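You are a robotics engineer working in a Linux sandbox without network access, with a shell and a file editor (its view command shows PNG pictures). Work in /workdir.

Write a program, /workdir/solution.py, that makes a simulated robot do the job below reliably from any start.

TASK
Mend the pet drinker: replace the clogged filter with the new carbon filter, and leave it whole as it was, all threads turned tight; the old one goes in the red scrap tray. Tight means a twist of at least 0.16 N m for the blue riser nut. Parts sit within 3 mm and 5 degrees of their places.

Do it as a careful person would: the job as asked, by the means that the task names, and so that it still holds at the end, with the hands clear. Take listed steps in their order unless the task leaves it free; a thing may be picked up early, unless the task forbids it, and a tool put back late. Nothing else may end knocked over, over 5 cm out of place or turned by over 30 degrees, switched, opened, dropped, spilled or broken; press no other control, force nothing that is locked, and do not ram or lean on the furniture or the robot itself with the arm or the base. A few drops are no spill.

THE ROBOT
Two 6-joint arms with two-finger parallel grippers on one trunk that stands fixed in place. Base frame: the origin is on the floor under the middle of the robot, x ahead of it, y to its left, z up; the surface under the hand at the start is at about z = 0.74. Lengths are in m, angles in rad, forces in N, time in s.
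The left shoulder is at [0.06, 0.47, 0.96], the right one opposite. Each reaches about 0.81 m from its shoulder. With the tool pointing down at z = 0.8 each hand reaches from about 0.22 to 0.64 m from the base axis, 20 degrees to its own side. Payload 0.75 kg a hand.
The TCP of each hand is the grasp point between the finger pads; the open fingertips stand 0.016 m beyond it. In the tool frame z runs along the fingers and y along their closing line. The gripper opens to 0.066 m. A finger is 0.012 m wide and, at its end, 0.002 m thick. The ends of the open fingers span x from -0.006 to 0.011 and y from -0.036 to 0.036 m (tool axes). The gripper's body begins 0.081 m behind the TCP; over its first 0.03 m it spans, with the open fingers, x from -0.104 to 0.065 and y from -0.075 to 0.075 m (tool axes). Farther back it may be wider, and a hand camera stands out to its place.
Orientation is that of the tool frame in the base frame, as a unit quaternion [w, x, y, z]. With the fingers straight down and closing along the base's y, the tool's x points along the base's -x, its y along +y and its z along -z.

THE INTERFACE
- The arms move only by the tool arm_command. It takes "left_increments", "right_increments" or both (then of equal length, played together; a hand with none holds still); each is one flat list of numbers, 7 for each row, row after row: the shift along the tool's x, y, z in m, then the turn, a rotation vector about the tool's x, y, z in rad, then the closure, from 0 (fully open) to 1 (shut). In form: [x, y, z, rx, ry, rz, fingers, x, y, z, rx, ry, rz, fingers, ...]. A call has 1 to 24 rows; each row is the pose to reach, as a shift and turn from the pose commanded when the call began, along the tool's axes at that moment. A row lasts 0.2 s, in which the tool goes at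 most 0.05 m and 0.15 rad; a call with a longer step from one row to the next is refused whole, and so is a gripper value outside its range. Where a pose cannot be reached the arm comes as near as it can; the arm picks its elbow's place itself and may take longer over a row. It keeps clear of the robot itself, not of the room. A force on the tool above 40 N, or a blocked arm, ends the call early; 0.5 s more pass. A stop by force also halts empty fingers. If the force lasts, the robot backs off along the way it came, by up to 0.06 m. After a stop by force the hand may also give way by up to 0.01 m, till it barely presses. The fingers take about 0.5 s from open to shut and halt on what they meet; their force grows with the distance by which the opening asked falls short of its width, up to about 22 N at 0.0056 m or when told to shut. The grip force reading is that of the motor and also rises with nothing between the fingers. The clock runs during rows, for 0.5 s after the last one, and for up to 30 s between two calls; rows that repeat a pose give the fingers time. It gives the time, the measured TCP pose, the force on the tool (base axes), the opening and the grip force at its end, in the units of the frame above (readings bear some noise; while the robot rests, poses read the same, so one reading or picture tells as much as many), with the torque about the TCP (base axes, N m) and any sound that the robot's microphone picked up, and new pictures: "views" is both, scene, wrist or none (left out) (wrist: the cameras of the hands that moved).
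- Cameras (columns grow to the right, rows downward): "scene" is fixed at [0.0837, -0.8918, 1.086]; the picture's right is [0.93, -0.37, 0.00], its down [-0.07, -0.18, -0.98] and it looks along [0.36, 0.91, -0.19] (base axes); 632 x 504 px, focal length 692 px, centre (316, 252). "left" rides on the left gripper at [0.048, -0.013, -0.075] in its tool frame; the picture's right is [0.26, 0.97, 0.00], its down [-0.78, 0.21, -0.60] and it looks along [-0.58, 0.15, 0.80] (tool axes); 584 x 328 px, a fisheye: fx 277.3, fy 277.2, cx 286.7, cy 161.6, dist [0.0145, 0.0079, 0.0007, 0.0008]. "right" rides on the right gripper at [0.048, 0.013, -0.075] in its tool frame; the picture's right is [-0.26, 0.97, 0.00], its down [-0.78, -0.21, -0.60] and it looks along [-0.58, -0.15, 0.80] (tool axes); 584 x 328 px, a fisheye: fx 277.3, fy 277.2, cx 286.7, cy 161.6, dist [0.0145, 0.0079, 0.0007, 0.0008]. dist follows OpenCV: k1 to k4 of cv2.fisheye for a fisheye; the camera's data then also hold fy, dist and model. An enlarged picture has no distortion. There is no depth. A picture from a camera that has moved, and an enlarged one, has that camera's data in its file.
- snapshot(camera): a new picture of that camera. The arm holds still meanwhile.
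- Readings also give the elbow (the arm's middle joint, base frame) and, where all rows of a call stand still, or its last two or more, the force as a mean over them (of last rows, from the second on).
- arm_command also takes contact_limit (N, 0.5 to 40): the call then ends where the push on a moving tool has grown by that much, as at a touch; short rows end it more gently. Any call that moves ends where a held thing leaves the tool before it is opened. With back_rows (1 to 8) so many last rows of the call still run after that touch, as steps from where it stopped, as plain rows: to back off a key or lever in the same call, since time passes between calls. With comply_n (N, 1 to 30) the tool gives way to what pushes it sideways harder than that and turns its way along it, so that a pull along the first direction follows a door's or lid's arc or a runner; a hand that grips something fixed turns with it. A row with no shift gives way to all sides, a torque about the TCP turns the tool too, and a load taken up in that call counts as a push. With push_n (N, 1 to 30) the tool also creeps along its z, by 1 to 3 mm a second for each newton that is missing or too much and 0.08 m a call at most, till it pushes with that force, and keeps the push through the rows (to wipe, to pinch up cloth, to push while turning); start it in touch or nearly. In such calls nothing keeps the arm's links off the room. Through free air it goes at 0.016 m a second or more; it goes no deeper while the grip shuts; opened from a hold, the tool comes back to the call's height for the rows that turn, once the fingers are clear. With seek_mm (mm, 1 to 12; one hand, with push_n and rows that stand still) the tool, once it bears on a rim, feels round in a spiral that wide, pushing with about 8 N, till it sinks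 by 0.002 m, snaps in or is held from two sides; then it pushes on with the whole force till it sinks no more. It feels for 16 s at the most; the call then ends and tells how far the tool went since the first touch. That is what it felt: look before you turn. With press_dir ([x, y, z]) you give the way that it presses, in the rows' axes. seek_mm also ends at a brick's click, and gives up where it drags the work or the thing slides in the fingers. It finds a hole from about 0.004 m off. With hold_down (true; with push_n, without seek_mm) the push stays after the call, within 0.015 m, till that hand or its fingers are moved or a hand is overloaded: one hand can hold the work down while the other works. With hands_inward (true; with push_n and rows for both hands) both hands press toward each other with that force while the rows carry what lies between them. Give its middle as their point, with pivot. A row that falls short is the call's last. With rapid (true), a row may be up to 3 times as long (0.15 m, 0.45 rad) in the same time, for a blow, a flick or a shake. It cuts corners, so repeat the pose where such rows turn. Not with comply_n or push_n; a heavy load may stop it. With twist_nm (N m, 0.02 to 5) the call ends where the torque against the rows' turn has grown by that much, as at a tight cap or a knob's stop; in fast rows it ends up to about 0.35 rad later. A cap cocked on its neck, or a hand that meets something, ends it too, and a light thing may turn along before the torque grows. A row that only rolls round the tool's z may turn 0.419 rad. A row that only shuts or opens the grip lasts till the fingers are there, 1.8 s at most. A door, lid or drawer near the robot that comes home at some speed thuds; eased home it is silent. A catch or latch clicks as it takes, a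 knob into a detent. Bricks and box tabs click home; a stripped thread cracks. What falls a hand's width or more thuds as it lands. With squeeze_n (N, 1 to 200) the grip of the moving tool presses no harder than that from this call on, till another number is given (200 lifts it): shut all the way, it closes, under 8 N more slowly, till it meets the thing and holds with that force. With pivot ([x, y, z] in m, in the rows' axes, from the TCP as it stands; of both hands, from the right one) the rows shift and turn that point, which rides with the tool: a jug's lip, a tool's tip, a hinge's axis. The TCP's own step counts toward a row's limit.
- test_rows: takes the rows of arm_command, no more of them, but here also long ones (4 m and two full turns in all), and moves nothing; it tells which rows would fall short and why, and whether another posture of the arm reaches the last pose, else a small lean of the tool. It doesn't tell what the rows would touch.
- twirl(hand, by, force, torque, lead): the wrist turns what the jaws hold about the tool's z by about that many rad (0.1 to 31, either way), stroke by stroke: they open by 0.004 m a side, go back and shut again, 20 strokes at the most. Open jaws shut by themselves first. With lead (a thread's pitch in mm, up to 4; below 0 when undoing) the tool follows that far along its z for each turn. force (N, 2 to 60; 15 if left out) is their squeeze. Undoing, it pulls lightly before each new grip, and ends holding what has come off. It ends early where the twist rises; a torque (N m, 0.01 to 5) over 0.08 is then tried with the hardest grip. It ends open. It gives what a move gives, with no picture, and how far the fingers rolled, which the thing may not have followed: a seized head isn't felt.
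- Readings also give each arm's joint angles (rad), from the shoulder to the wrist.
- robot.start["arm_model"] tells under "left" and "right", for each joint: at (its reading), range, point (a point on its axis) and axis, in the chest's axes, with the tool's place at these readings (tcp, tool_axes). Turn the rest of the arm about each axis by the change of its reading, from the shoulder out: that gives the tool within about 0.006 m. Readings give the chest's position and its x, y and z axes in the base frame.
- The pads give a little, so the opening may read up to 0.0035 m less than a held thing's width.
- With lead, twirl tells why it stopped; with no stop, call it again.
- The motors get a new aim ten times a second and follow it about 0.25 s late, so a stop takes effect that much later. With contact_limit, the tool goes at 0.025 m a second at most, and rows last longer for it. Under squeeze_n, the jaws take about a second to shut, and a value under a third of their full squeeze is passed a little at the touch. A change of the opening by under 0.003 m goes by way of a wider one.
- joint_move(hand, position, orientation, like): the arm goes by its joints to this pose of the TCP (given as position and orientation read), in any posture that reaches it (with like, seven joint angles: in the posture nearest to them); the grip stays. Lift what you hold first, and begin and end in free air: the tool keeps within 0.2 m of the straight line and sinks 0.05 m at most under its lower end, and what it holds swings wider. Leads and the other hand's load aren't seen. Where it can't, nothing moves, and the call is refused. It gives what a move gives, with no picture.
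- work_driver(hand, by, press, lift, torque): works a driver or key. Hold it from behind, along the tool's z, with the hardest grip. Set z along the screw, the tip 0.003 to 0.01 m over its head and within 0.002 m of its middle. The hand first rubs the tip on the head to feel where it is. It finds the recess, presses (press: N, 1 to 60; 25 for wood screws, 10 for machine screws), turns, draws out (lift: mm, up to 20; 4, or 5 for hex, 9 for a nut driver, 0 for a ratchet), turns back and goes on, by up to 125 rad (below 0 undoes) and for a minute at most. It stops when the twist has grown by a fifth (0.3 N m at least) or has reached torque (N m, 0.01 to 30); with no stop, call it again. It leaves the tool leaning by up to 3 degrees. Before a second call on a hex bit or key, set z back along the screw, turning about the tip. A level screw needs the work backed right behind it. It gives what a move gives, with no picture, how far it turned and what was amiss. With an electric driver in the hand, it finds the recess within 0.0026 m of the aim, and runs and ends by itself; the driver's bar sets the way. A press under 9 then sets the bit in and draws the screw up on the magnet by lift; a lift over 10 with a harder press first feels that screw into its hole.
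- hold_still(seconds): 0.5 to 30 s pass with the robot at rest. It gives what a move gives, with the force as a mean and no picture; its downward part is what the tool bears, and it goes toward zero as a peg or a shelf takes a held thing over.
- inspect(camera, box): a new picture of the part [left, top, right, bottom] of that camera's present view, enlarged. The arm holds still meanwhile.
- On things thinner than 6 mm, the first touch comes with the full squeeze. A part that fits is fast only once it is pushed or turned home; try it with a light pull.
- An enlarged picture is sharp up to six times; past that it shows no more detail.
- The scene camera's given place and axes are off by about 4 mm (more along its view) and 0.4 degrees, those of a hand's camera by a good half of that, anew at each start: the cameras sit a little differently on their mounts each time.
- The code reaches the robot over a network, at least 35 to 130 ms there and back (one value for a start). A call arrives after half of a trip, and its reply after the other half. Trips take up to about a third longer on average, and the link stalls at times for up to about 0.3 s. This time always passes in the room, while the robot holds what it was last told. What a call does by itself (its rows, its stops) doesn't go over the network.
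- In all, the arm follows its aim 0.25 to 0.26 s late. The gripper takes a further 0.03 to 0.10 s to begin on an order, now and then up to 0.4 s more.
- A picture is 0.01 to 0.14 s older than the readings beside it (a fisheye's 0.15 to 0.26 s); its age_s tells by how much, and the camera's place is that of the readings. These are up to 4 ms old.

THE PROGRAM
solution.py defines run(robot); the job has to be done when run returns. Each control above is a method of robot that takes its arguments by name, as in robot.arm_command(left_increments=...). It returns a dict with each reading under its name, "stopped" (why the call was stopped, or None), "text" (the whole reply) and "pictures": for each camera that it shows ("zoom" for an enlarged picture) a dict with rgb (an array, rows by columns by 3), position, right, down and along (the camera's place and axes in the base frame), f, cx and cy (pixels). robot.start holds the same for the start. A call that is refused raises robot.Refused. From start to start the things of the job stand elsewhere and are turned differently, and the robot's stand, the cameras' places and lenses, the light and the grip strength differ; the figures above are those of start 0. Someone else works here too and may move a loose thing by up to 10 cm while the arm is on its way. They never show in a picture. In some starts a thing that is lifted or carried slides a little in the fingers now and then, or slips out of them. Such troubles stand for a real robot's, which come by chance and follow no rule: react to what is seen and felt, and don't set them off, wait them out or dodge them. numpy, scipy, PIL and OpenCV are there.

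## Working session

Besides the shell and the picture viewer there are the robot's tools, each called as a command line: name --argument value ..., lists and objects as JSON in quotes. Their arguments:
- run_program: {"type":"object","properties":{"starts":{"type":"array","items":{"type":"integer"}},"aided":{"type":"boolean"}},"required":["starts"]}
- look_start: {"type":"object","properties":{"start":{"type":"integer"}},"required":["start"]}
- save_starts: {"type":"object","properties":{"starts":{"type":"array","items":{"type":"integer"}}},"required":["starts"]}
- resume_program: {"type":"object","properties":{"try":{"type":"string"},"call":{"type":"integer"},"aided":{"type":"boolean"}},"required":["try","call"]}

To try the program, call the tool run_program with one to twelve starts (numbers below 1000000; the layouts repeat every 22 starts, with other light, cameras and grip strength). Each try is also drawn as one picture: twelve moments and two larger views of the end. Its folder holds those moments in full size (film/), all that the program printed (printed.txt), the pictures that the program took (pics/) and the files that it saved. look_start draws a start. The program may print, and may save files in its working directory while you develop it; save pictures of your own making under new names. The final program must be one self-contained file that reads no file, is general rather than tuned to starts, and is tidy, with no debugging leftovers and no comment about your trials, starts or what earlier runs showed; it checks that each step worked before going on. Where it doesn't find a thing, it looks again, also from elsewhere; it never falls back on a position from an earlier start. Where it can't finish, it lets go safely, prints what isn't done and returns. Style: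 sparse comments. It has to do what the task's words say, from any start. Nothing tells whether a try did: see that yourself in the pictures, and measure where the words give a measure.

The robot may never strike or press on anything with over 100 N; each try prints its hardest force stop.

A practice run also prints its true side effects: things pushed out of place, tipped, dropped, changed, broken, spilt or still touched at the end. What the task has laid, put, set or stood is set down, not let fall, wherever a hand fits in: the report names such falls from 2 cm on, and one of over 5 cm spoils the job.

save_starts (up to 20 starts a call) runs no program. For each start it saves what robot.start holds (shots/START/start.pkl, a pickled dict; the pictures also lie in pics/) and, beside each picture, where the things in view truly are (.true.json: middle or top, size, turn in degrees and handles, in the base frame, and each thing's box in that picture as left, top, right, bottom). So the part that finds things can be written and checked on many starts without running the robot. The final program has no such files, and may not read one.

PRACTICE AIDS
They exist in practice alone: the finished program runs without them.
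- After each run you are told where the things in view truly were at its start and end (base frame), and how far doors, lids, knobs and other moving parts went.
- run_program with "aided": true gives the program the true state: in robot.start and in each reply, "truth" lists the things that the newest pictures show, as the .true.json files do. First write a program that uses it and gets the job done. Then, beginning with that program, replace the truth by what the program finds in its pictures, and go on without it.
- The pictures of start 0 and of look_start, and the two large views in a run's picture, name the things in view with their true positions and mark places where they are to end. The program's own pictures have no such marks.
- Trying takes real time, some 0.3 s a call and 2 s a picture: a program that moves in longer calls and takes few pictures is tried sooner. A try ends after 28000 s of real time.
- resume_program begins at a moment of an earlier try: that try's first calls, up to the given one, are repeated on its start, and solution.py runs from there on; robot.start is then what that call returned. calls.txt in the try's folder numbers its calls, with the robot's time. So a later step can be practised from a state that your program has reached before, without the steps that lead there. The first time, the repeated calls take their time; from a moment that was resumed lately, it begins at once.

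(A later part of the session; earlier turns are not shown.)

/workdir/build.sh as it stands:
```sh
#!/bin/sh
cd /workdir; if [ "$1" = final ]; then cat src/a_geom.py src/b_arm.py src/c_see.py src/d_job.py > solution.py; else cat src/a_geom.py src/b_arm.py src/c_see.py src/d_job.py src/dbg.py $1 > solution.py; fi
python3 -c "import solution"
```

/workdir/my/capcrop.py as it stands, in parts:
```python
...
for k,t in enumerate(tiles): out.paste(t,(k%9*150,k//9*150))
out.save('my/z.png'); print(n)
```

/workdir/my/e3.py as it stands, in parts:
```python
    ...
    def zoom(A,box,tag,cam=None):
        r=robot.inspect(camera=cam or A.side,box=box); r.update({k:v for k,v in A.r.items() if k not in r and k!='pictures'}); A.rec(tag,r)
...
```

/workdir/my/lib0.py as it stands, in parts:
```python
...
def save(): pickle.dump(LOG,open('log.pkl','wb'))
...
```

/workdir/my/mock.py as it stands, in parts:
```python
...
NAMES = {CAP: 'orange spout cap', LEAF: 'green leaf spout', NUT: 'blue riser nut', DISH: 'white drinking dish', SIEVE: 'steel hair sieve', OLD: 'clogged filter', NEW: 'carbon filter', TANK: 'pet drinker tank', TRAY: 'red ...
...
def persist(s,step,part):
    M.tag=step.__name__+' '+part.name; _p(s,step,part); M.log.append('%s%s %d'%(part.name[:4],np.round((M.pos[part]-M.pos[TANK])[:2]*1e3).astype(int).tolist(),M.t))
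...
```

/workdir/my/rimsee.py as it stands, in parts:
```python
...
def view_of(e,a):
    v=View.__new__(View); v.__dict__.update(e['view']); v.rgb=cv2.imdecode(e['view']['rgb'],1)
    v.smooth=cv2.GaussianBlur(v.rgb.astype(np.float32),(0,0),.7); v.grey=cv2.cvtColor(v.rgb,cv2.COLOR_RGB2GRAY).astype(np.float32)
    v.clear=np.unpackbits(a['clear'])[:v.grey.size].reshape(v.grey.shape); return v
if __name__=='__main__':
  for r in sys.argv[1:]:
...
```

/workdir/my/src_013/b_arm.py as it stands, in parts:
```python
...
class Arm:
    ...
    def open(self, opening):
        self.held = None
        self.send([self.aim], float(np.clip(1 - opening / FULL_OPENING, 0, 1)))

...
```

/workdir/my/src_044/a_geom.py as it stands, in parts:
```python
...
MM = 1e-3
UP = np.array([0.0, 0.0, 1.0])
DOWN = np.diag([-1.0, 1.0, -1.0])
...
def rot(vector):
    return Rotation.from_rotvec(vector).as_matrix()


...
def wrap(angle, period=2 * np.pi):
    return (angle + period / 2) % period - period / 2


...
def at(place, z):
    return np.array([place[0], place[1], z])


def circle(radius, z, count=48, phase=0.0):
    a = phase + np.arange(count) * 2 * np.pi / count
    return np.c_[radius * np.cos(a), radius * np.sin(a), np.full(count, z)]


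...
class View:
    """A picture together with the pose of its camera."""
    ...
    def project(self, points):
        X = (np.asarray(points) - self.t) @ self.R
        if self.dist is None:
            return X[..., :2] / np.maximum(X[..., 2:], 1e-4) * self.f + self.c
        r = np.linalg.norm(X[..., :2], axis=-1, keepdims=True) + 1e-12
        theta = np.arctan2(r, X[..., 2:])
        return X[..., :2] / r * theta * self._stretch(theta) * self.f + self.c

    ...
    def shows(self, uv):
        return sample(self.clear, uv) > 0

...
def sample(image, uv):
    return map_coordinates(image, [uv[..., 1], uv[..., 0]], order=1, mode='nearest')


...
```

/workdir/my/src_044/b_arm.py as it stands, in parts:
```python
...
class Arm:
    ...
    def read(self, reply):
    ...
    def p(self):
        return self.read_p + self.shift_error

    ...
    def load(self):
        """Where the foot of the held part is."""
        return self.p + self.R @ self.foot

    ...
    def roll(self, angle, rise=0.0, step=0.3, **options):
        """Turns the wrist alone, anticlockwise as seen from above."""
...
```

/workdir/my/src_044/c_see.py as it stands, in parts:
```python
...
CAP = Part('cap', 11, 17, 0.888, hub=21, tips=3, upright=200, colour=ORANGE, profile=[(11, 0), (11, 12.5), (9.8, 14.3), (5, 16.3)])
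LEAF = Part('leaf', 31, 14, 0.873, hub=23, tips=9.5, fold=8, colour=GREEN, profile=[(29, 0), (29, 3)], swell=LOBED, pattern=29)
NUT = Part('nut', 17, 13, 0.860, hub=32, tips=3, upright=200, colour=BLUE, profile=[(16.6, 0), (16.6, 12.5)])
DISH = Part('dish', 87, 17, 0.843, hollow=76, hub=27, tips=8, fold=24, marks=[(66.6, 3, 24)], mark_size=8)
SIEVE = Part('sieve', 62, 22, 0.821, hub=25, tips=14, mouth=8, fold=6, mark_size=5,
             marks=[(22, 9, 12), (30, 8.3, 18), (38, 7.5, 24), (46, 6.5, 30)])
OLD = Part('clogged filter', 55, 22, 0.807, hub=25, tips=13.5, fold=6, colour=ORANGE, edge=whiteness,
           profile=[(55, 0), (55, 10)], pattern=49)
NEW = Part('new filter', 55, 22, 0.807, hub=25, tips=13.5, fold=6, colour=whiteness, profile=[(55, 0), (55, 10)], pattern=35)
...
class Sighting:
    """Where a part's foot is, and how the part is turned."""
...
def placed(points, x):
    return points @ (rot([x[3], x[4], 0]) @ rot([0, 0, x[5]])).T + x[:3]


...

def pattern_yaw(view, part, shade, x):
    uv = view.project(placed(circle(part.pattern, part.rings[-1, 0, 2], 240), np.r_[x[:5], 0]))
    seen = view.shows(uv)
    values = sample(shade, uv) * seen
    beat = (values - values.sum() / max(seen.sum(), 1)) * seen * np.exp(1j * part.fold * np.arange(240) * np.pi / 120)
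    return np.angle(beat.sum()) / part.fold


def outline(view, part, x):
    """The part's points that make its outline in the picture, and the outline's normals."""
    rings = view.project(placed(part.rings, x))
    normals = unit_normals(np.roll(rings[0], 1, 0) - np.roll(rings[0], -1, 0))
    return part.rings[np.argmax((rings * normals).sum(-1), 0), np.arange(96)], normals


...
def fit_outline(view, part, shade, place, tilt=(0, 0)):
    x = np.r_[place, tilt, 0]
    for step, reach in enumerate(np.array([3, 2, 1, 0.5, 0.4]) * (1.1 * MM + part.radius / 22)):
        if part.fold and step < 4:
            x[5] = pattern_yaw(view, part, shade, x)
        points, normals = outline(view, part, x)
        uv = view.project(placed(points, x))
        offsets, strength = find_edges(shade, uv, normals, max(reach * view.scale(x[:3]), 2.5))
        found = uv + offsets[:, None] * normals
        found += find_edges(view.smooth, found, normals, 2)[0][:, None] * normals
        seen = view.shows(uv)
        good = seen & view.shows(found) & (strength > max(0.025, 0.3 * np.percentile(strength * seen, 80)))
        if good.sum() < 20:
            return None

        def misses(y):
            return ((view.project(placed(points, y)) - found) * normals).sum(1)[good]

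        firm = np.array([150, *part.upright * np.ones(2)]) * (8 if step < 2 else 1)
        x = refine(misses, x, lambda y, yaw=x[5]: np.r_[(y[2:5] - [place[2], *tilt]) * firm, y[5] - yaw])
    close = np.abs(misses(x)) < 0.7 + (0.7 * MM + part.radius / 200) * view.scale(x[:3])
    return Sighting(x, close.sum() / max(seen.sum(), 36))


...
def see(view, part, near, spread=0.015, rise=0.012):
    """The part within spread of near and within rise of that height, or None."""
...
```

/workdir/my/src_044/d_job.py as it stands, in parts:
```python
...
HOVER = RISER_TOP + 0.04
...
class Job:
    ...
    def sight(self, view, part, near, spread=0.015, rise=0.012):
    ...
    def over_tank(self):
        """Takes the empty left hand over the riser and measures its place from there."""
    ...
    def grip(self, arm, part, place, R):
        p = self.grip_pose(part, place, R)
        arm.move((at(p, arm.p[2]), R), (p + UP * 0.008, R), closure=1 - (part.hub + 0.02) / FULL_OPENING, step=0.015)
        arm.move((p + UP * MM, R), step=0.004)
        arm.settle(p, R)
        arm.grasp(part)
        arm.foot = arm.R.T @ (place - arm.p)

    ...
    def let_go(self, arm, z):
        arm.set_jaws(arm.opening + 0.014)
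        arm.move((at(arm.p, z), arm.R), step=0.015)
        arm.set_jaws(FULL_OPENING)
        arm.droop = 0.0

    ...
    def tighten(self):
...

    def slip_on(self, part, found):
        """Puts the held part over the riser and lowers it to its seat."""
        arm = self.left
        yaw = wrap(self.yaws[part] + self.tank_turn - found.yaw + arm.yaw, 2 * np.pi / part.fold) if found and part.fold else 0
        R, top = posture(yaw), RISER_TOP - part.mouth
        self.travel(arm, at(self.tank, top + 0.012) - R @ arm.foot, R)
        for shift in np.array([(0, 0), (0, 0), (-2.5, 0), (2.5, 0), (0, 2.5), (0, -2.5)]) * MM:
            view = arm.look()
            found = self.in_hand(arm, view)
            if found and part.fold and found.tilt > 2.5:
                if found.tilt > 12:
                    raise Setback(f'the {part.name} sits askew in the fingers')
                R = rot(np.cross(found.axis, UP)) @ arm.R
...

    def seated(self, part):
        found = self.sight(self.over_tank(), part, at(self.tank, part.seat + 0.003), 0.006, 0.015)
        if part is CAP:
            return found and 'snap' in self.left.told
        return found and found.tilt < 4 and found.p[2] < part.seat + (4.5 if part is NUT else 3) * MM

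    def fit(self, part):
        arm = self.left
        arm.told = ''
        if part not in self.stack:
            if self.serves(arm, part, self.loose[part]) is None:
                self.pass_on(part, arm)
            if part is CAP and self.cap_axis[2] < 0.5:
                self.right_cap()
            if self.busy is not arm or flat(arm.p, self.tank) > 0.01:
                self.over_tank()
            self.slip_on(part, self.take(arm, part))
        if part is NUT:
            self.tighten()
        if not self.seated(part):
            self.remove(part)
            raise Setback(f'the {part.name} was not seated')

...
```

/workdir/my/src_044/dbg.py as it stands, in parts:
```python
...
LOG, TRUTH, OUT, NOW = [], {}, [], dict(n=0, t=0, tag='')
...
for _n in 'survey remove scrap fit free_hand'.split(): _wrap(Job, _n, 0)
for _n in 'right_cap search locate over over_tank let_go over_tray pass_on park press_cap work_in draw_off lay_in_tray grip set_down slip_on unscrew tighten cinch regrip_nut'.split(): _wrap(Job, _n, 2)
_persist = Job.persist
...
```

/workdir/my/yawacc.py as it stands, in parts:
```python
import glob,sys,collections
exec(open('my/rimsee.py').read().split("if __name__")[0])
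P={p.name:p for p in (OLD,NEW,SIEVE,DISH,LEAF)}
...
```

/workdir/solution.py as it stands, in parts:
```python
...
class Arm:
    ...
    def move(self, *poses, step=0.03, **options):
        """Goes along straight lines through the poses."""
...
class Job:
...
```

```bash
cd /workdir && cat > my/yawset.py <<'E'
import glob,sys,collections
exec(open('my/rimsee.py').read().split("if __name__")[0])
P={p.name:p for p in (OLD,NEW,SIEVE,DISH,LEAF)}
S=[]
for r in sorted(glob.glob('runs/01[5-9]*')+glob.glob('runs/0[23]*')):
    try: L=pickle.load(open(r+'/log.pkl','rb'))
    except Exception: continue
    for e in L:
        for a in e.get('asks',[]):
            part=P.get(a['part']); T=a.get('truth')
            if not part or not T or not a['found'] or a['spread'] not in (.006,.01): continue
            try: v=view_of(e,a)
            except Exception: continue
            f=see(v,part,a['near'],a['spread'],a['rise'])
            if f: S.append((r,dict(view=e['view'],n=e['n']),a,dict(f.__dict__)))
pickle.dump(S,open('my/yawset.pkl','wb'))
E
OMP_NUM_THREADS=1 python3 my/yawset.py
cat > my/yawtry.py <<'E'
import glob,sys,collections
from PIL import Image
exec(open('my/rimsee.py').read().split("if __name__")[0])
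np.set_printoptions(precision=1)
P={p.name:p for p in (OLD,NEW,SIEVE,DISH,LEAF)}
S=pickle.load(open('my/yawset.pkl','rb'))
off=collections.defaultdict(list)
for r,e,a,f in S:
    if a['part'] in('dish','leaf') and a['spread']==.006: off[r].append(wrap(f['yaw']-np.radians(a['truth']['yaw']),2*np.pi/P[a['part']].fold))
off={r:np.median(v) for r,v in off.items()}
def harm(view,part,shade,x,radii,H):
    ang=np.arange(240)*np.pi/120
    uv=view.project(placed(np.array([circle(r,part.rings[-1,0,2],240) for r in radii]),np.r_[x[:5],0]))
    seen=view.shows(uv); val=sample(shade,uv)*seen
    val=((val-val.sum(1,keepdims=True)/np.maximum(seen.sum(1,keepdims=True),1))*seen).sum(0)
    ys=np.linspace(-np.pi,np.pi,120)/part.fold
    sc=sum(np.cos(k*part.fold*(ang-ys[:,None]))@val for k in H)
    return ys[np.argmax(sc)]
V={'old':None,'h1-4':lambda p:([p.pattern],range(1,5)),'h1-6':lambda p:([p.pattern],range(1,7)),'r3h1-4':lambda p:([.025,.035,.045],range(1,5)),'r35h1-4':lambda p:([.035],range(1,5)),'r49h1-4':lambda p:([.049],range(1,5)),'r49h1-6':lambda p:([.049],range(1,7))}
D=collections.defaultdict(list); tiles=[]
for r,e,a,f in S:
    if r not in off: continue
    part=P[a['part']]; where='riser' if a['spread']==.006 else 'held'
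    err=lambda y:np.degrees(wrap(y-off[r]-np.radians(a['truth']['yaw']),2*np.pi/part.fold))
    D[part.name,where,'old'].append(err(f['yaw']))
    if part in (OLD,NEW):
        v=view_of(e,a); sh=part.edge(v.smooth); x=np.r_[f['p'],np.cross(UP,f['axis'])[:2],0]
        for k,g in V.items():
            if g: D[part.name,where,k].append(err(harm(v,part,sh,x,*g(part))))
        if abs(err(f['yaw']))>(4 if where=='riser' else 13): tiles.append(Image.fromarray(v.rgb).resize((400,256)))
for k,v in sorted(D.items()): print(k,len(v),np.percentile(v,[0,5,25,50,75,95,100]))
out=Image.new('RGB',(1200,512))
for k,t in enumerate(tiles[:6]): out.paste(t,(k%3*400,k//3*256))
out.save('my/z.png')
E
OMP_NUM_THREADS=1 python3 my/yawtry.py
```

```text
('clogged filter', 'held', 'h1-4') 227 [-8.3 -5.5 -2.2 -0.6  1.5  3.2  6.8]
('clogged filter', 'held', 'h1-6') 227 [-8.3 -5.5 -2.2 -0.6  1.4  3.4  6.8]
('clogged filter', 'held', 'old') 227 [-22.6  -8.1  -3.8   0.    3.9   9.6  14.1]
('clogged filter', 'held', 'r35h1-4') 227 [-29.7 -28.1  -5.5  -0.8   1.5  26.6  29.9]
('clogged filter', 'held', 'r3h1-4') 227 [-8.3 -5.5 -2.2 -0.7  1.4  3.6  6.8]
('clogged filter', 'held', 'r49h1-4') 227 [-8.3 -5.5 -2.2 -0.6  1.5  3.2  6.8]
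('clogged filter', 'held', 'r49h1-6') 227 [-8.3 -5.5 -2.2 -0.6  1.4  3.4  6.8]
('clogged filter', 'riser', 'h1-4') 48 [-0.6 -0.6 -0.4 -0.   0.1  0.4  0.9]
('clogged filter', 'riser', 'h1-6') 48 [-0.6 -0.6 -0.4 -0.   0.1  0.4  0.9]
('clogged filter', 'riser', 'old') 48 [-4.4 -2.4 -1.3 -0.8  0.1  1.5  2.8]
('clogged filter', 'riser', 'r35h1-4') 48 [-29.3 -29.1  -7.8  -0.3   0.1   0.4   0.9]
('clogged filter', 'riser', 'r3h1-4') 48 [-0.9 -0.6 -0.2  0.   0.2  0.5  0.9]
('clogged filter', 'riser', 'r49h1-4') 48 [-0.6 -0.6 -0.4 -0.   0.1  0.4  0.9]
('clogged filter', 'riser', 'r49h1-6') 48 [-0.6 -0.6 -0.4 -0.   0.1  0.4  0.9]
('dish', 'held', 'old') 125 [-3.  -2.1 -0.9 -0.1  0.5  1.3  2.2]
('dish', 'riser', 'old') 103 [-0.6 -0.3 -0.1  0.1  0.2  0.4  0.6]
('leaf', 'held', 'old') 145 [-4.3 -2.8 -1.5 -0.2  0.5  1.6  2.3]
('leaf', 'riser', 'old') 97 [-0.6 -0.3 -0.1 -0.   0.   0.2  0.4]
('new filter', 'held', 'h1-4') 117 [-8.5 -7.8 -6.5  5.7  6.8  8.1 13.4]
('new filter', 'held', 'h1-6') 117 [-10.4  -9.8  -8.4   6.7   8.1   9.3  15.5]
('new filter', 'held', 'old') 117 [-7.7 -4.2 -1.5  0.6  3.8  8.  12.9]
('new filter', 'held', 'r35h1-4') 117 [-8.5 -7.8 -6.5  5.7  6.8  8.1 13.4]
('new filter', 'held', 'r3h1-4') 117 [-10.8  -9.9  -8.8   5.6   7.9   9.4  14.5]
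('new filter', 'held', 'r49h1-4') 117 [-29.8 -27.2 -12.7  10.4  21.8  26.   29.1]
('new filter', 'held', 'r49h1-6') 117 [-29.9 -26.7 -11.3  12.2  22.7  28.7  29.5]
('new filter', 'riser', 'h1-4') 44 [-7.1 -7.  -6.6 -6.   6.6  7.4  7.6]
('new filter', 'riser', 'h1-6') 44 [-9.2 -9.  -8.6 -8.2 -3.8  8.8  9.1]
('new filter', 'riser', 'old') 44 [-2.2 -0.7  0.5  1.5  3.2  4.8 14.9]
('new filter', 'riser', 'r35h1-4') 44 [-7.1 -7.  -6.6 -6.   6.6  7.4  7.6]
('new filter', 'riser', 'r3h1-4') 44 [-9.5 -9.2 -8.9 -8.5 -8.2  3.2  7.7]
('new filter', 'riser', 'r49h1-4') 44 [-26.7 -20.7 -11.9 -10.7  10.4  12.6  19.3]
('new filter', 'riser', 'r49h1-6') 44 [-28.3 -21.3 -12.  -10.    9.6  11.8  16.3]
('sieve', 'held', 'old') 105 [-4.1 -2.9 -1.6 -0.2  0.4  1.6  2.1]
('sieve', 'riser', 'old') 83 [-0.7 -0.6 -0.2  0.   0.3  0.6  0.9]
```

View /workdir/my/z.png

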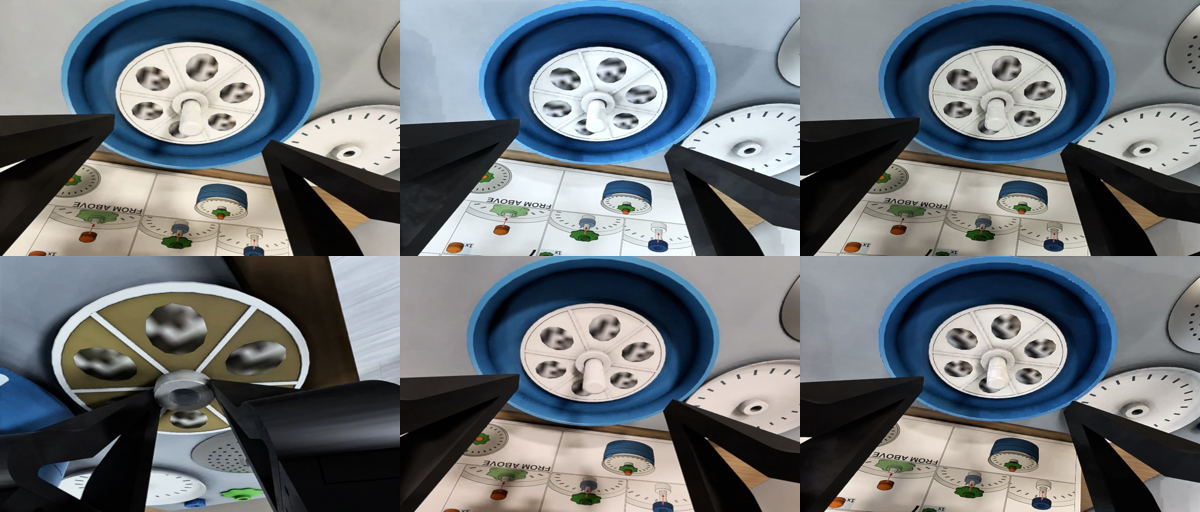

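```bash
cd /workdir && cat > my/yawtry2.py <<'E'
import glob,sys,collections
exec(open('my/rimsee.py').read().split("if __name__")[0])
np.set_printoptions(precision=1)
P={p.name:p for p in (OLD,NEW,SIEVE,DISH,LEAF)}
S=pickle.load(open('my/yawset.pkl','rb'))
off=collections.defaultdict(list)
for r,e,a,f in S:
    if a['part'] in('dish','leaf') and a['spread']==.006: off[r].append(wrap(f['yaw']-np.radians(a['truth']['yaw']),2*np.pi/P[a['part']].fold))
off={r:np.median(v) for r,v in off.items()}
def py(view,part,shade,x,lo,hi):
    uv = view.project(placed(circle(part.pattern, part.rings[-1, 0, 2], 480), np.r_[x[:5], 0]))
    seen, values, period = view.shows(uv), sample(shade, uv), 480 // part.fold
    values = np.clip(values - maximum_filter1d(values * seen, period + 9, mode='wrap'), lo, hi)
    folded = np.ma.median(np.ma.array(values, mask=~seen).reshape(-1, period), axis=0).filled(lo)
    return np.angle(folded @ np.exp(2j * np.pi * np.arange(period) / period)) / part.fold
D=collections.defaultdict(list)
for r,e,a,f in S:
    if r not in off: continue
    part=P[a['part']]; where='riser' if a['spread']==.006 else 'held'
    err=lambda y:np.degrees(wrap(y-off[r]-np.radians(a['truth']['yaw']),2*np.pi/part.fold))
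    if part in (OLD,NEW,LEAF):
        D[part.name,where,'old'].append(err(f['yaw']))
        v=view_of(e,a); sh=part.edge(v.smooth); x=np.r_[f['p'],np.cross(UP,f['axis'])[:2],0]
        for k in (-.1,0),(-.1,-.03),(-.07,-.03),(-.15,-.03):
            D[part.name,where,str(k)].append(err(py(v,part,sh,x,*k)))
for k,v in sorted(D.items()): print(k,len(v),np.percentile(v,[0,5,25,50,75,95,100]))
E
OMP_NUM_THREADS=1 python3 my/yawtry2.py; cat my/regress.py | head -40
```

```text
('clogged filter', 'held', '(-0.07, -0.03)') 227 [-10.2  -6.   -2.2  -0.5   1.7   8.1  19.1]
('clogged filter', 'held', '(-0.1, -0.03)') 227 [-11.4  -6.4  -2.2  -0.5   2.    8.8  18.1]
('clogged filter', 'held', '(-0.1, 0)') 227 [-8.7 -6.3 -2.2 -0.6  1.8  7.1 17.1]
('clogged filter', 'held', '(-0.15, -0.03)') 227 [-11.1  -6.5  -2.2  -0.6   2.3   9.8  17.4]
('clogged filter', 'held', 'old') 227 [-22.6  -8.1  -3.8   0.    3.9   9.6  14.1]
('clogged filter', 'riser', '(-0.07, -0.03)') 48 [-0.7 -0.6 -0.2 -0.   0.1  0.3  1. ]
('clogged filter', 'riser', '(-0.1, -0.03)') 48 [-0.7 -0.6 -0.3 -0.   0.1  0.3  1.1]
('clogged filter', 'riser', '(-0.1, 0)') 48 [-0.6 -0.6 -0.2 -0.   0.1  0.3  1. ]
('clogged filter', 'riser', '(-0.15, -0.03)') 48 [-0.6 -0.6 -0.3 -0.   0.1  0.3  0.9]
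('clogged filter', 'riser', 'old') 48 [-4.4 -2.4 -1.3 -0.8  0.1  1.5  2.8]
('leaf', 'held', '(-0.07, -0.03)') 145 [-5.6 -3.7 -1.9 -0.3  0.3  1.4  2.5]
('leaf', 'held', '(-0.1, -0.03)') 145 [-4.8 -3.7 -1.7 -0.3  0.3  1.4  2.4]
('leaf', 'held', '(-0.1, 0)') 145 [-4.9 -3.8 -1.8 -0.4  0.3  1.4  2.5]
('leaf', 'held', '(-0.15, -0.03)') 145 [-4.2 -3.4 -1.6 -0.2  0.4  1.5  2.3]
('leaf', 'held', 'old') 145 [-4.3 -2.8 -1.5 -0.2  0.5  1.6  2.3]
('leaf', 'riser', '(-0.07, -0.03)') 97 [-0.7 -0.5 -0.2 -0.   0.1  0.4  0.7]
('leaf', 'riser', '(-0.1, -0.03)') 97 [-0.7 -0.5 -0.2 -0.1  0.1  0.3  0.6]
('leaf', 'riser', '(-0.1, 0)') 97 [-0.8 -0.5 -0.2 -0.   0.1  0.3  0.6]
('leaf', 'riser', '(-0.15, -0.03)') 97 [-0.7 -0.5 -0.2 -0.1  0.1  0.3  0.5]
('leaf', 'riser', 'old') 97 [-0.6 -0.3 -0.1 -0.   0.   0.2  0.4]
('new filter', 'held', '(-0.07, -0.03)') 117 [-3.4 -1.5 -0.7 -0.   0.5  1.4  6.8]
('new filter', 'held', '(-0.1, -0.03)') 117 [-3.7 -1.7 -0.7 -0.1  0.4  1.6  6.6]
('new filter', 'held', '(-0.1, 0)') 117 [-4.4 -1.6 -0.7  0.2  0.7  1.7  6.8]
('new filter', 'held', '(-0.15, -0.03)') 117 [-4.3 -2.  -0.8 -0.2  0.7  2.   6.7]
('new filter', 'held', 'old') 117 [-7.7 -4.2 -1.5  0.6  3.8  8.  12.9]
('new filter', 'riser', '(-0.07, -0.03)') 44 [-0.7 -0.7 -0.3 -0.   0.3  0.6  0.8]
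('new filter', 'riser', '(-0.1, -0.03)') 44 [-0.9 -0.7 -0.3  0.   0.3  0.7  1.2]
('new filter', 'riser', '(-0.1, 0)') 44 [-0.8 -0.6 -0.3  0.1  0.4  0.7  1. ]
('new filter', 'riser', '(-0.15, -0.03)') 44 [-1.2 -1.1 -0.3  0.2  0.5  0.8  1.4]
('new filter', 'riser', 'old') 44 [-2.2 -0.7  0.5  1.5  3.2  4.8 14.9]
import sys,glob,collections,time
from multiprocessing import Pool
exec(open('/workdir/my/off.py').read())
def one(run):
    out=[]
    for v,part,a in asks(run,lambda e,a: not a['found'] or a['found']['support']<.85):
        t=time.process_time(); f=see(v,part,a['near'],a['spread'],a['rise']); o=a['found']; T=a['truth']
        kind='none' if not f and not o else 'LOST' if not f else 'NEW' if not o else 'same' if np.linalg.norm(f.p-o['p'])<.001 else 'MOVED'
        out.append((kind,part.name,run,a['n'],a['tag'],a['spread'],o and (np.round(o['p']*1e3,1).tolist(),round(float(o['support']),2),round(o['tilt'],1)),f and (np.round(f.p*1e3,1).tolist(),round(float(f.support),2),round(f.tilt,1)),T and (T['centre'],T.get('tilt')),time.process_time()-t))
    return out
runs=[r.split('/')[-2] for p in sys.argv[1:] for r in sorted(glob.glob('runs/'+p+'/log.pkl'))]
with Pool() as P: res=sum(P.map(one,runs,1),[])
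print(collections.Counter(r[:2] for r in res), np.mean([r[-1] for r in res]))
for r in res:
    if r[0].isupper(): print(*r[:-1])
```

```bash
cd /workdir && cat > my/leafyaw.py <<'E'
import glob,json,sys
from PIL import Image
exec(open('my/rimsee.py').read().split("if __name__")[0])
for r in sys.argv[1:]:
    print(r)
    for f in sorted(glob.glob('runs/%s/pics/*zoom.json'%r))[-9:]:
        d=json.load(open(f)); d['rgb']=np.array(Image.open(f[:-4]+'png').convert('RGB')); v=View(d)
        D=next(filter(None,(see(v,DISH,at(v.t+[.05,0,0],DISH.seat+z),.1,.04) for z in (0,.012,-.012))),None)
        if not D: print(f[-13:-10],'no dish'); continue
        fix=rot(np.cross(D.axis,UP)); v=View(d,fix@v.R,fix@(v.t-D.p)+at(D.p,DISH.seat))
        L=max(filter(None,(see(v,LEAF,at(D.p,z),.008,.015) for z in (LEAF.seat,.905))),key=lambda s:s.support,default=None)
        print(f[-13:-10],'dish %.1f'%np.degrees(wrap(D.yaw,np.pi/12)),L and 'leaf %.1f z %.3f'%(np.degrees(wrap(L.yaw,np.pi/4)),L.p[2]))
E
OMP_NUM_THREADS=1 python3 my/leafyaw.py 045_start66080 045_start66084 045_start66088
```

```text
045_start66080
439 no dish
445 no dish
447 dish 4.9 leaf -10.1 z 0.904
458 dish 4.9 leaf -10.7 z 0.872
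461 no dish
469 no dish
472 dish 5.0 leaf -10.6 z 0.872
483 dish 5.1 leaf -10.6 z 0.872
487 no dish
045_start66084
422 no dish
430 no dish
433 no dish
442 dish -4.5 leaf -12.4 z 0.872
446 no dish
454 no dish
457 dish -4.6 None
467 dish -4.1 leaf -12.0 z 0.872
471 no dish
045_start66088
441 no dish
446 no dish
450 dish 4.7 leaf 5.4 z 0.900
457 dish 4.6 leaf 3.2 z 0.872
460 no dish
468 no dish
472 dish 4.7 leaf 3.5 z 0.872
485 dish 4.7 leaf 3.5 z 0.872
489 no dish
```

```bash
cd /workdir && python3 - <<'E'
p='src/c_see.py'; s=open(p).read()
a=s.index("def pattern_yaw"); b=s.index("def outline(")
s=s[:a]+'''def pattern_yaw(view, part, shade, x):
    """The part's turn, from the pattern that repeats around its axis."""
    uv = view.project(placed(circle(part.pattern, part.rings[-1, 0, 2], 480), np.r_[x[:5], 0]))
    seen, values, period = view.shows(uv), sample(shade, uv), 480 // part.fold
    values = np.clip(values - maximum_filter1d(values * seen, period + 9, mode='wrap'), -0.09, -0.025)
    folded = np.ma.median(np.ma.array(values, mask=~seen).reshape(-1, period), axis=0).filled(-0.09)
    return np.angle(folded @ np.exp(2j * np.pi * np.arange(period) / period)) / part.fold


'''+s[b:]
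open(p,'w').write(s)
p='src/d_job.py'; s=open(p).read()
s=s.replace('''    def slip_on(self, part, found):
        """Puts the held part over the riser and lowers it to its seat."""
        arm = self.left
        yaw = wrap(self.yaws[part] + self.tank_turn - found.yaw + arm.yaw, 2 * np.pi / part.fold) if found and part.fold else 0
''','''    def turn_home(self, part, yaw):
        """The least turn that takes the part from this yaw to look as it did on the drinker."""
        return wrap(self.yaws[part] + self.tank_turn - yaw, 2 * np.pi / part.fold)

    def slip_on(self, part, found):
        """Puts the held part over the riser and lowers it to its seat."""
        arm = self.left
        yaw = self.turn_home(part, found.yaw - arm.yaw) if found and part.fold else 0
''')
a=s.index("    def seated(self"); b=s.index("    def fit(self")
s=s[:a]+'''    def seated(self, part):
        """The sighting of a part that sits home on the riser, or None."""
        found = self.sight(self.over_tank(), part, at(self.tank, part.seat + 0.003), 0.006, 0.015)
        if part is CAP:
            return found if 'snap' in self.left.told else None
        return found if found and found.tilt < 4 and found.p[2] < part.seat + (4.5 if part is NUT else 3) * MM else None

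    def true_up(self, part):
        """Turns a seated part about the riser until it stands as it did."""
        arm = self.left
        for tolerance in np.radians([2, 3, 4]):
            found = self.seated(part)
            turn = self.turn_home(part, found.yaw) if found else 0
            if abs(turn) < tolerance:
                return
            self.dish_yaw = None if part is DISH else self.dish_yaw
            self.grip(arm, part, at(self.tank, part.seat), DOWN)
            arm.held = None
            arm.roll(turn, step=0.05)
            self.let_go(arm, HOVER)

'''+s[b:]
s=s.replace('''            self.tighten()
        if not self.seated(part):''','''            self.tighten()
        elif part.fold:
            self.true_up(part)
        if not self.seated(part):''')
open(p,'w').write(s)
p='src/dbg.py'; s=open(p).read()
s=s.replace("'right_cap search","'true_up right_cap search")
open(p,'w').write(s)
E
cat my/off.py | head -20; export OMP_NUM_THREADS=1
cat > my/reg2.py <<'E'
import sys,glob,collections,time,pickle
from multiprocessing import Pool
def load(d):
    g={}
    for f in ('a_geom','b_arm','c_see','d_job'): exec(compile(open('/workdir/%s/%s.py'%(d,f)).read(),f,'exec'),g)
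    return g
A,B=load('my/src_044'),load('src')
exec(open('my/rimsee.py').read().split("if __name__")[0])
N={'clogged filter':'OLD','new filter':'NEW','leaf':'LEAF','tray':'TRAY'}
def one(r):
    out=[]
    try: L=pickle.load(open(r,'rb'))
    except Exception: return out
    for e in L:
        for a in e.get('asks',[]):
            if a['part'] not in N: continue
            v=view_of(e,a)
            o,f=(g['see'](v,g[N[a['part']]],a['near'],a['spread'],a['rise']) for g in (A,B)); T=a['truth']
            kind='none' if not f and not o else 'LOST' if not f else 'NEW' if not o else 'same' if np.linalg.norm(f.p-o.p)<.0015 else 'MOVED'
            out.append((kind,a['part'],r[5:-8],e['n'],a['spread'],*(s and (np.round(s.p*1e3).tolist(),round(float(s.support),2),round(s.tilt)) for s in (o,f)),T and (T['centre'],T.get('tilt')),(f.support-o.support) if f and o else 0))
    return out
runs=[r for p in sys.argv[1:] for r in sorted(glob.glob('runs/'+p+'/log.pkl'))]
with Pool(2) as P: res=sum(P.map(one,runs,1),[])
print(sorted(collections.Counter(r[:2] for r in res).items()))
for n in N: print(n,'support change',['%.3f'%x for x in np.percentile([r[-1] for r in res if r[1]==n] or [0],[0,5,50,95,100])])
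for r in [r for r in res if r[0].isupper()][:40]: print(*r[:-1])
E
time timeout 560 python3 my/reg2.py '024*' '027*' '039*'
```

```text
import pickle,re,sys,os
for f in ('a_geom','b_arm','c_see'): exec(open('/workdir/src/%s.py'%f).read())
np.set_printoptions(precision=2,suppress=True,linewidth=200)
PARTS={p.name:p for p in (CAP,LEAF,NUT,DISH,SIEVE,OLD,NEW,TANK,TRAY)}
def mk(e,ask):
    v=View.__new__(View); v.__dict__.update(e['view']); v.rgb=cv2.imdecode(v.rgb,1); v.grey=cv2.cvtColor(v.rgb,cv2.COLOR_RGB2GRAY).astype(np.float32)
    v.smooth=cv2.GaussianBlur(v.rgb.astype(np.float32),(0,0),.7); v.clear=np.unpackbits(ask['clear'])[:v.grey.size].reshape(v.grey.shape).copy()
    return v
def asks(pattern,test=lambda e,a:True):
    import glob
    for r in sorted(glob.glob('/workdir/runs/%s/log.pkl'%pattern)):
        for e in pickle.load(open(r,'rb')):
            for a in e['asks']:
                if test(e,a): a['run']=r.split('/')[-2]; a['n']=e['n']; a['tag']=e['tag']; yield mk(e,a),PARTS[a['part']],a
def draw(v,part,s,text=''):
    im=v.rgb.copy(); im[v.clear==0]=im[v.clear==0]*.6+np.array([60,0,60])
    if s:
        x=np.r_[s.p,rotvec(rot(np.cross(UP,s.axis)))[:2],s.yaw]
        pts=np.concatenate([circle(*r) for r in part.marks]) if part.marks else part.rings.reshape(-1,3)
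        for u in v.project(placed(pts,x)): cv2.circle(im,(int(u[0]*16),int(u[1]*16)),20,(255,0,0),-1,16,4)
[(('LOST', 'clogged filter'), 3), (('LOST', 'new filter'), 3), (('LOST', 'tray'), 22), (('MOVED', 'clogged filter'), 12), (('MOVED', 'new filter'), 7), (('MOVED', 'tray'), 8), (('NEW', 'clogged filter'), 3), (('NEW', 'tray'), 12), (('none', 'clogged filter'), 51), (('none', 'leaf'), 2), (('none', 'new filter'), 13), (('none', 'tray'), 23), (('same', 'clogged filter'), 538), (('same', 'leaf'), 188), (('same', 'new filter'), 239), (('same', 'tray'), 164)]
clogged filter support change ['-0.114', '-0.012', '0.000', '0.012', '0.262']
new filter support change ['-0.039', '-0.016', '0.000', '0.010', '0.094']
leaf support change ['-0.031', '0.000', '0.000', '0.000', '0.017']
tray support change ['-0.314', '-0.156', '0.000', '0.023', '0.264']
NEW tray 024_start1003 245 0.04 None ([575.0, -160.0, 750.0], 0.94, 0) None
NEW tray 024_start1003 245 0.12 None ([575.0, -160.0, 750.0], 0.94, 0) None
MOVED tray 024_start1004 170 0.04 ([526.0, -104.0, 749.0], 0.83, 0) ([526.0, -106.0, 749.0], 0.83, 0) None
LOST new filter 024_start1006 204 0.01 ([430.0, 204.0, 907.0], 0.63, 0) None None
MOVED new filter 024_start1008 8 0.2 ([444.0, 26.0, 751.0], 1.0, 4) ([445.0, 26.0, 749.0], 1.0, 3) None
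MOVED clogged filter 024_start1008 166 0.04 ([284.0, 79.0, 744.0], 1.0, 1) ([283.0, 79.0, 746.0], 1.0, 2) None
LOST tray 024_start1008 180 0.04 ([474.0, -154.0, 752.0], 1.0, 0) None None
MOVED new filter 024_start1009 10 0.2 ([367.0, 79.0, 752.0], 0.94, 1) ([367.0, 78.0, 753.0], 0.92, 2) None
LOST tray 024_start1009 239 0.04 ([574.0, -156.0, 750.0], 1.0, 0) None None
NEW tray 024_start1010 178 0.04 None ([475.0, -260.0, 748.0], 0.86, 0) None
NEW tray 024_start1012 12 0.2 None ([455.0, -251.0, 744.0], 0.76, 0) None
LOST tray 024_start1012 193 0.04 ([475.0, -255.0, 747.0], 0.86, 0) None None
MOVED new filter 027_start1013 10 0.2 ([456.0, -9.0, 739.0], 0.89, 3) ([458.0, -9.0, 738.0], 0.9, 4) None
NEW tray 027_start1014 182 0.04 None ([477.0, -210.0, 746.0], 0.67, 0) None
MOVED clogged filter 027_start1014 382 0.02 ([477.0, -210.0, 751.0], 1.0, 1) ([478.0, -210.0, 750.0], 1.0, 1) None
MOVED new filter 027_start1015 15 0.04 ([312.0, 46.0, 748.0], 1.0, 0) ([311.0, 45.0, 750.0], 0.97, 0) None
MOVED clogged filter 027_start1016 170 0.04 ([278.0, 120.0, 748.0], 0.91, 0) ([277.0, 119.0, 749.0], 0.91, 0) None
NEW tray 027_start1016 185 0.04 None ([473.0, -257.0, 754.0], 0.81, 0) None
MOVED new filter 027_start1016 205 0.01 ([255.0, -113.0, 758.0], 0.75, 2) ([255.0, -112.0, 759.0], 0.75, 1) None
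MOVED tray 027_start1018 10 0.2 ([471.0, -166.0, 745.0], 0.95, 0) ([472.0, -167.0, 743.0], 0.92, 0) None
MOVED tray 027_start1018 179 0.04 ([475.0, -159.0, 751.0], 0.97, 0) ([475.0, -158.0, 749.0], 0.73, 0) None
NEW tray 027_start1019 188 0.04 None ([476.0, -258.0, 747.0], 0.86, 0) None
NEW tray 027_start1019 188 0.12 None ([476.0, -258.0, 747.0], 0.86, 0) None
MOVED tray 027_start1020 184 0.04 ([522.0, -159.0, 750.0], 0.67, 0) ([524.0, -159.0, 750.0], 0.92, 0) None
LOST new filter 027_start1021 230 0.01 ([530.0, 204.0, 906.0], 0.66, 1) None None
LOST tray 027_start1022 187 0.04 ([524.0, -209.0, 752.0], 1.0, 0) None None
NEW tray 027_start1025 253 0.04 None ([576.0, -160.0, 749.0], 1.0, 0) None
NEW tray 027_start1025 253 0.12 None ([576.0, -160.0, 749.0], 1.0, 0) None
NEW tray 027_start1031 244 0.04 None ([574.0, -156.0, 749.0], 0.94, 0) None
NEW tray 027_start1031 244 0.12 None ([574.0, -156.0, 749.0], 0.94, 0) None
LOST tray 039_start66028 246 0.04 ([474.0, -159.0, 751.0], 0.78, 0) None ([0.475, -0.158, 0.764], 0)
MOVED clogged filter 039_start66028 272 0.2 ([400.0, -58.0, 769.0], 1.0, 19) ([400.0, -58.0, 770.0], 1.0, 19) ([0.399, -0.051, 0.778], 20)
LOST tray 039_start66028 289 0.04 ([474.0, -159.0, 750.0], 0.78, 0) None ([0.475, -0.158, 0.764], 0)
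NEW clogged filter 039_start66028 349 0.01 None ([409.0, -58.0, 781.0], 1.0, 20) ([0.408, -0.052, 0.795], 20)
LOST tray 039_start66028 351 0.04 ([474.0, -159.0, 747.0], 0.67, 0) None ([0.475, -0.158, 0.764], 0)
MOVED clogged filter 039_start66028 353 0.01 ([475.0, -164.0, 790.0], 0.82, 6) ([476.0, -164.0, 792.0], 0.82, 1) ([0.475, -0.162, 0.807], 2)
MOVED clogged filter 039_start66028 378 0.2 ([391.0, -51.0, 762.0], 1.0, 18) ([388.0, -51.0, 770.0], 1.0, 18) ([0.389, -0.045, 0.776], 18)
LOST clogged filter 039_start66028 393 0.01 ([391.0, -50.0, 780.0], 0.82, 15) None ([0.389, -0.045, 0.795], 18)
LOST tray 039_start66028 395 0.04 ([474.0, -159.0, 747.0], 0.78, 0) None ([0.475, -0.158, 0.764], 0)
MOVED clogged filter 039_start66028 421 0.2 ([395.0, -62.0, 764.0], 1.0, 20) ([396.0, -62.0, 762.0], 0.99, 17) ([0.394, -0.054, 0.778], 20)
real	2m36.151s
user	4m36.824s
sys	0m1.713s
```

```bash
cd /workdir && python3 - <<'E'
old=open('my/src_044/c_see.py').read()
s=old.replace('''def outline(view''','''def filter_yaw(view, part, shade, x):
    """A filter's exact turn, from its ribs and patches, whatever their speckle."""
    uv = view.project(placed(circle(part.pattern, part.rings[-1, 0, 2], 480), np.r_[x[:5], 0]))
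    seen, values, period = view.shows(uv), sample(shade, uv), 480 // part.fold
    values = np.clip(values - maximum_filter1d(values * seen, period + 9, mode='wrap'), -0.09, -0.025)
    folded = np.ma.median(np.ma.array(values, mask=~seen).reshape(-1, period), axis=0).filled(-0.09)
    return np.angle(folded @ np.exp(2j * np.pi * np.arange(period) / period)) / part.fold


def outline(view''',1)
s=s.replace('''    return Sighting(x, close.sum() / max(seen.sum(), 36))''','''    if part.edge is whiteness:
        x[5] = filter_yaw(view, part, shade, x)
    return Sighting(x, close.sum() / max(seen.sum(), 36))''')
open('src/c_see.py','w').write(s)
E
diff my/src_044/c_see.py src/c_see.py; export OMP_NUM_THREADS=1; timeout 500 python3 my/reg2.py '024*'
cat > my/measure.py <<'E'
_true = Job.true_up
def true_up(self, part):
    n = len(OUT); _true(self, part); k = sum(' grip ' in l for l in OUT[n:])
    T, K = TRUTH.get(NAMES[part.name]), TRUTH.get(NAMES['tank'])
    print('%s %+.0f (%d)' % (part.name[:3], wrap(T['yaw'] - K['yaw'], 360 / part.fold), k), end=' | ')
true_up.__name__ = 'true_up'
Job.true_up = true_up
_jrun = Job.run
def jrun(job):
    _jrun(job); arm = job.left
    job.over_tank(); K = TRUTH[NAMES['tank']]
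    print('\nend tank', K['yaw'], *['%s %+.0f %.3f' % (p.name[:3], wrap(TRUTH[NAMES[p.name]]['yaw'] - K['yaw'], 360 / (p.fold or 1)), TRUTH[NAMES[p.name]]['centre'][2]) for p in (DISH, LEAF, CAP)])
    for part in CAP, LEAF: job.persist(job.remove, part)
    job.over_tank(); job.grip(arm, NUT, at(job.tank, NUT.seat), DOWN); arm.held = None
    arm.move((arm.p - UP * 3 * MM, arm.R), touching=True)
    out = []
    for k in range(26):
        arm.roll(0.025 if k < 14 else 0.12); out.append(-arm.twist)
    peak, free = np.convolve(out, np.ones(3) / 3, 'valid').max(), np.median(out[-6:])
    print('break-away %.2f - free %.2f = %.2f' % (peak, free, peak - free), end=' ')
    job.let_go(arm, HOVER)
Job.run = jrun
E
./build.sh final; timeout 200 python3 my/mock.py 3 2>&1 | tail -4 | cut -c1-200; ./build.sh my/measure.py
```

```text
159a160,168
> def filter_yaw(view, part, shade, x):
>     """A filter's exact turn, from its ribs and patches, whatever their speckle."""
>     uv = view.project(placed(circle(part.pattern, part.rings[-1, 0, 2], 480), np.r_[x[:5], 0]))
>     seen, values, period = view.shows(uv), sample(shade, uv), 480 // part.fold
>     values = np.clip(values - maximum_filter1d(values * seen, period + 9, mode='wrap'), -0.09, -0.025)
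>     folded = np.ma.median(np.ma.array(values, mask=~seen).reshape(-1, period), axis=0).filled(-0.09)
>     return np.angle(folded @ np.exp(2j * np.pi * np.arange(period) / period)) / part.fold
> 
> 
197a207,208
>     if part.edge is whiteness:
>         x[5] = filter_yaw(view, part, shade, x)
[(('none', 'new filter'), 6), (('none', 'tray'), 8), (('same', 'clogged filter'), 130), (('same', 'leaf'), 84), (('same', 'new filter'), 102), (('same', 'tray'), 56)]
clogged filter support change ['0.000', '0.000', '0.000', '0.000', '0.000']
new filter support change ['0.000', '0.000', '0.000', '0.000', '0.000']
leaf support change ['0.000', '0.000', '0.000', '0.000', '0.000']
tray support change ['0.000', '0.000', '0.000', '0.000', '0.000']
== 3 tank [0.48  0.202] new [-0.169 -0.157]
The drinker is mended.
   cap[-111, 329] 72 leaf[-39, 346] 101 nut[41, 346] 216 dish[41, 210] 241 siev[-128, 197] 271 clog[-51, -156] 301 clog[45, -310] 352 new [0, 0] 402 siev[0, 0] 444 dish[0, 0] 478 nut[0, 0] 643 leaf[0,
   calls 368 pics 75 t 746 cpu 3 [] {'right': (np.float64(0.79), 'scrap clogged filter'), 'left': (np.float64(0.55), 'remove cap')}
```

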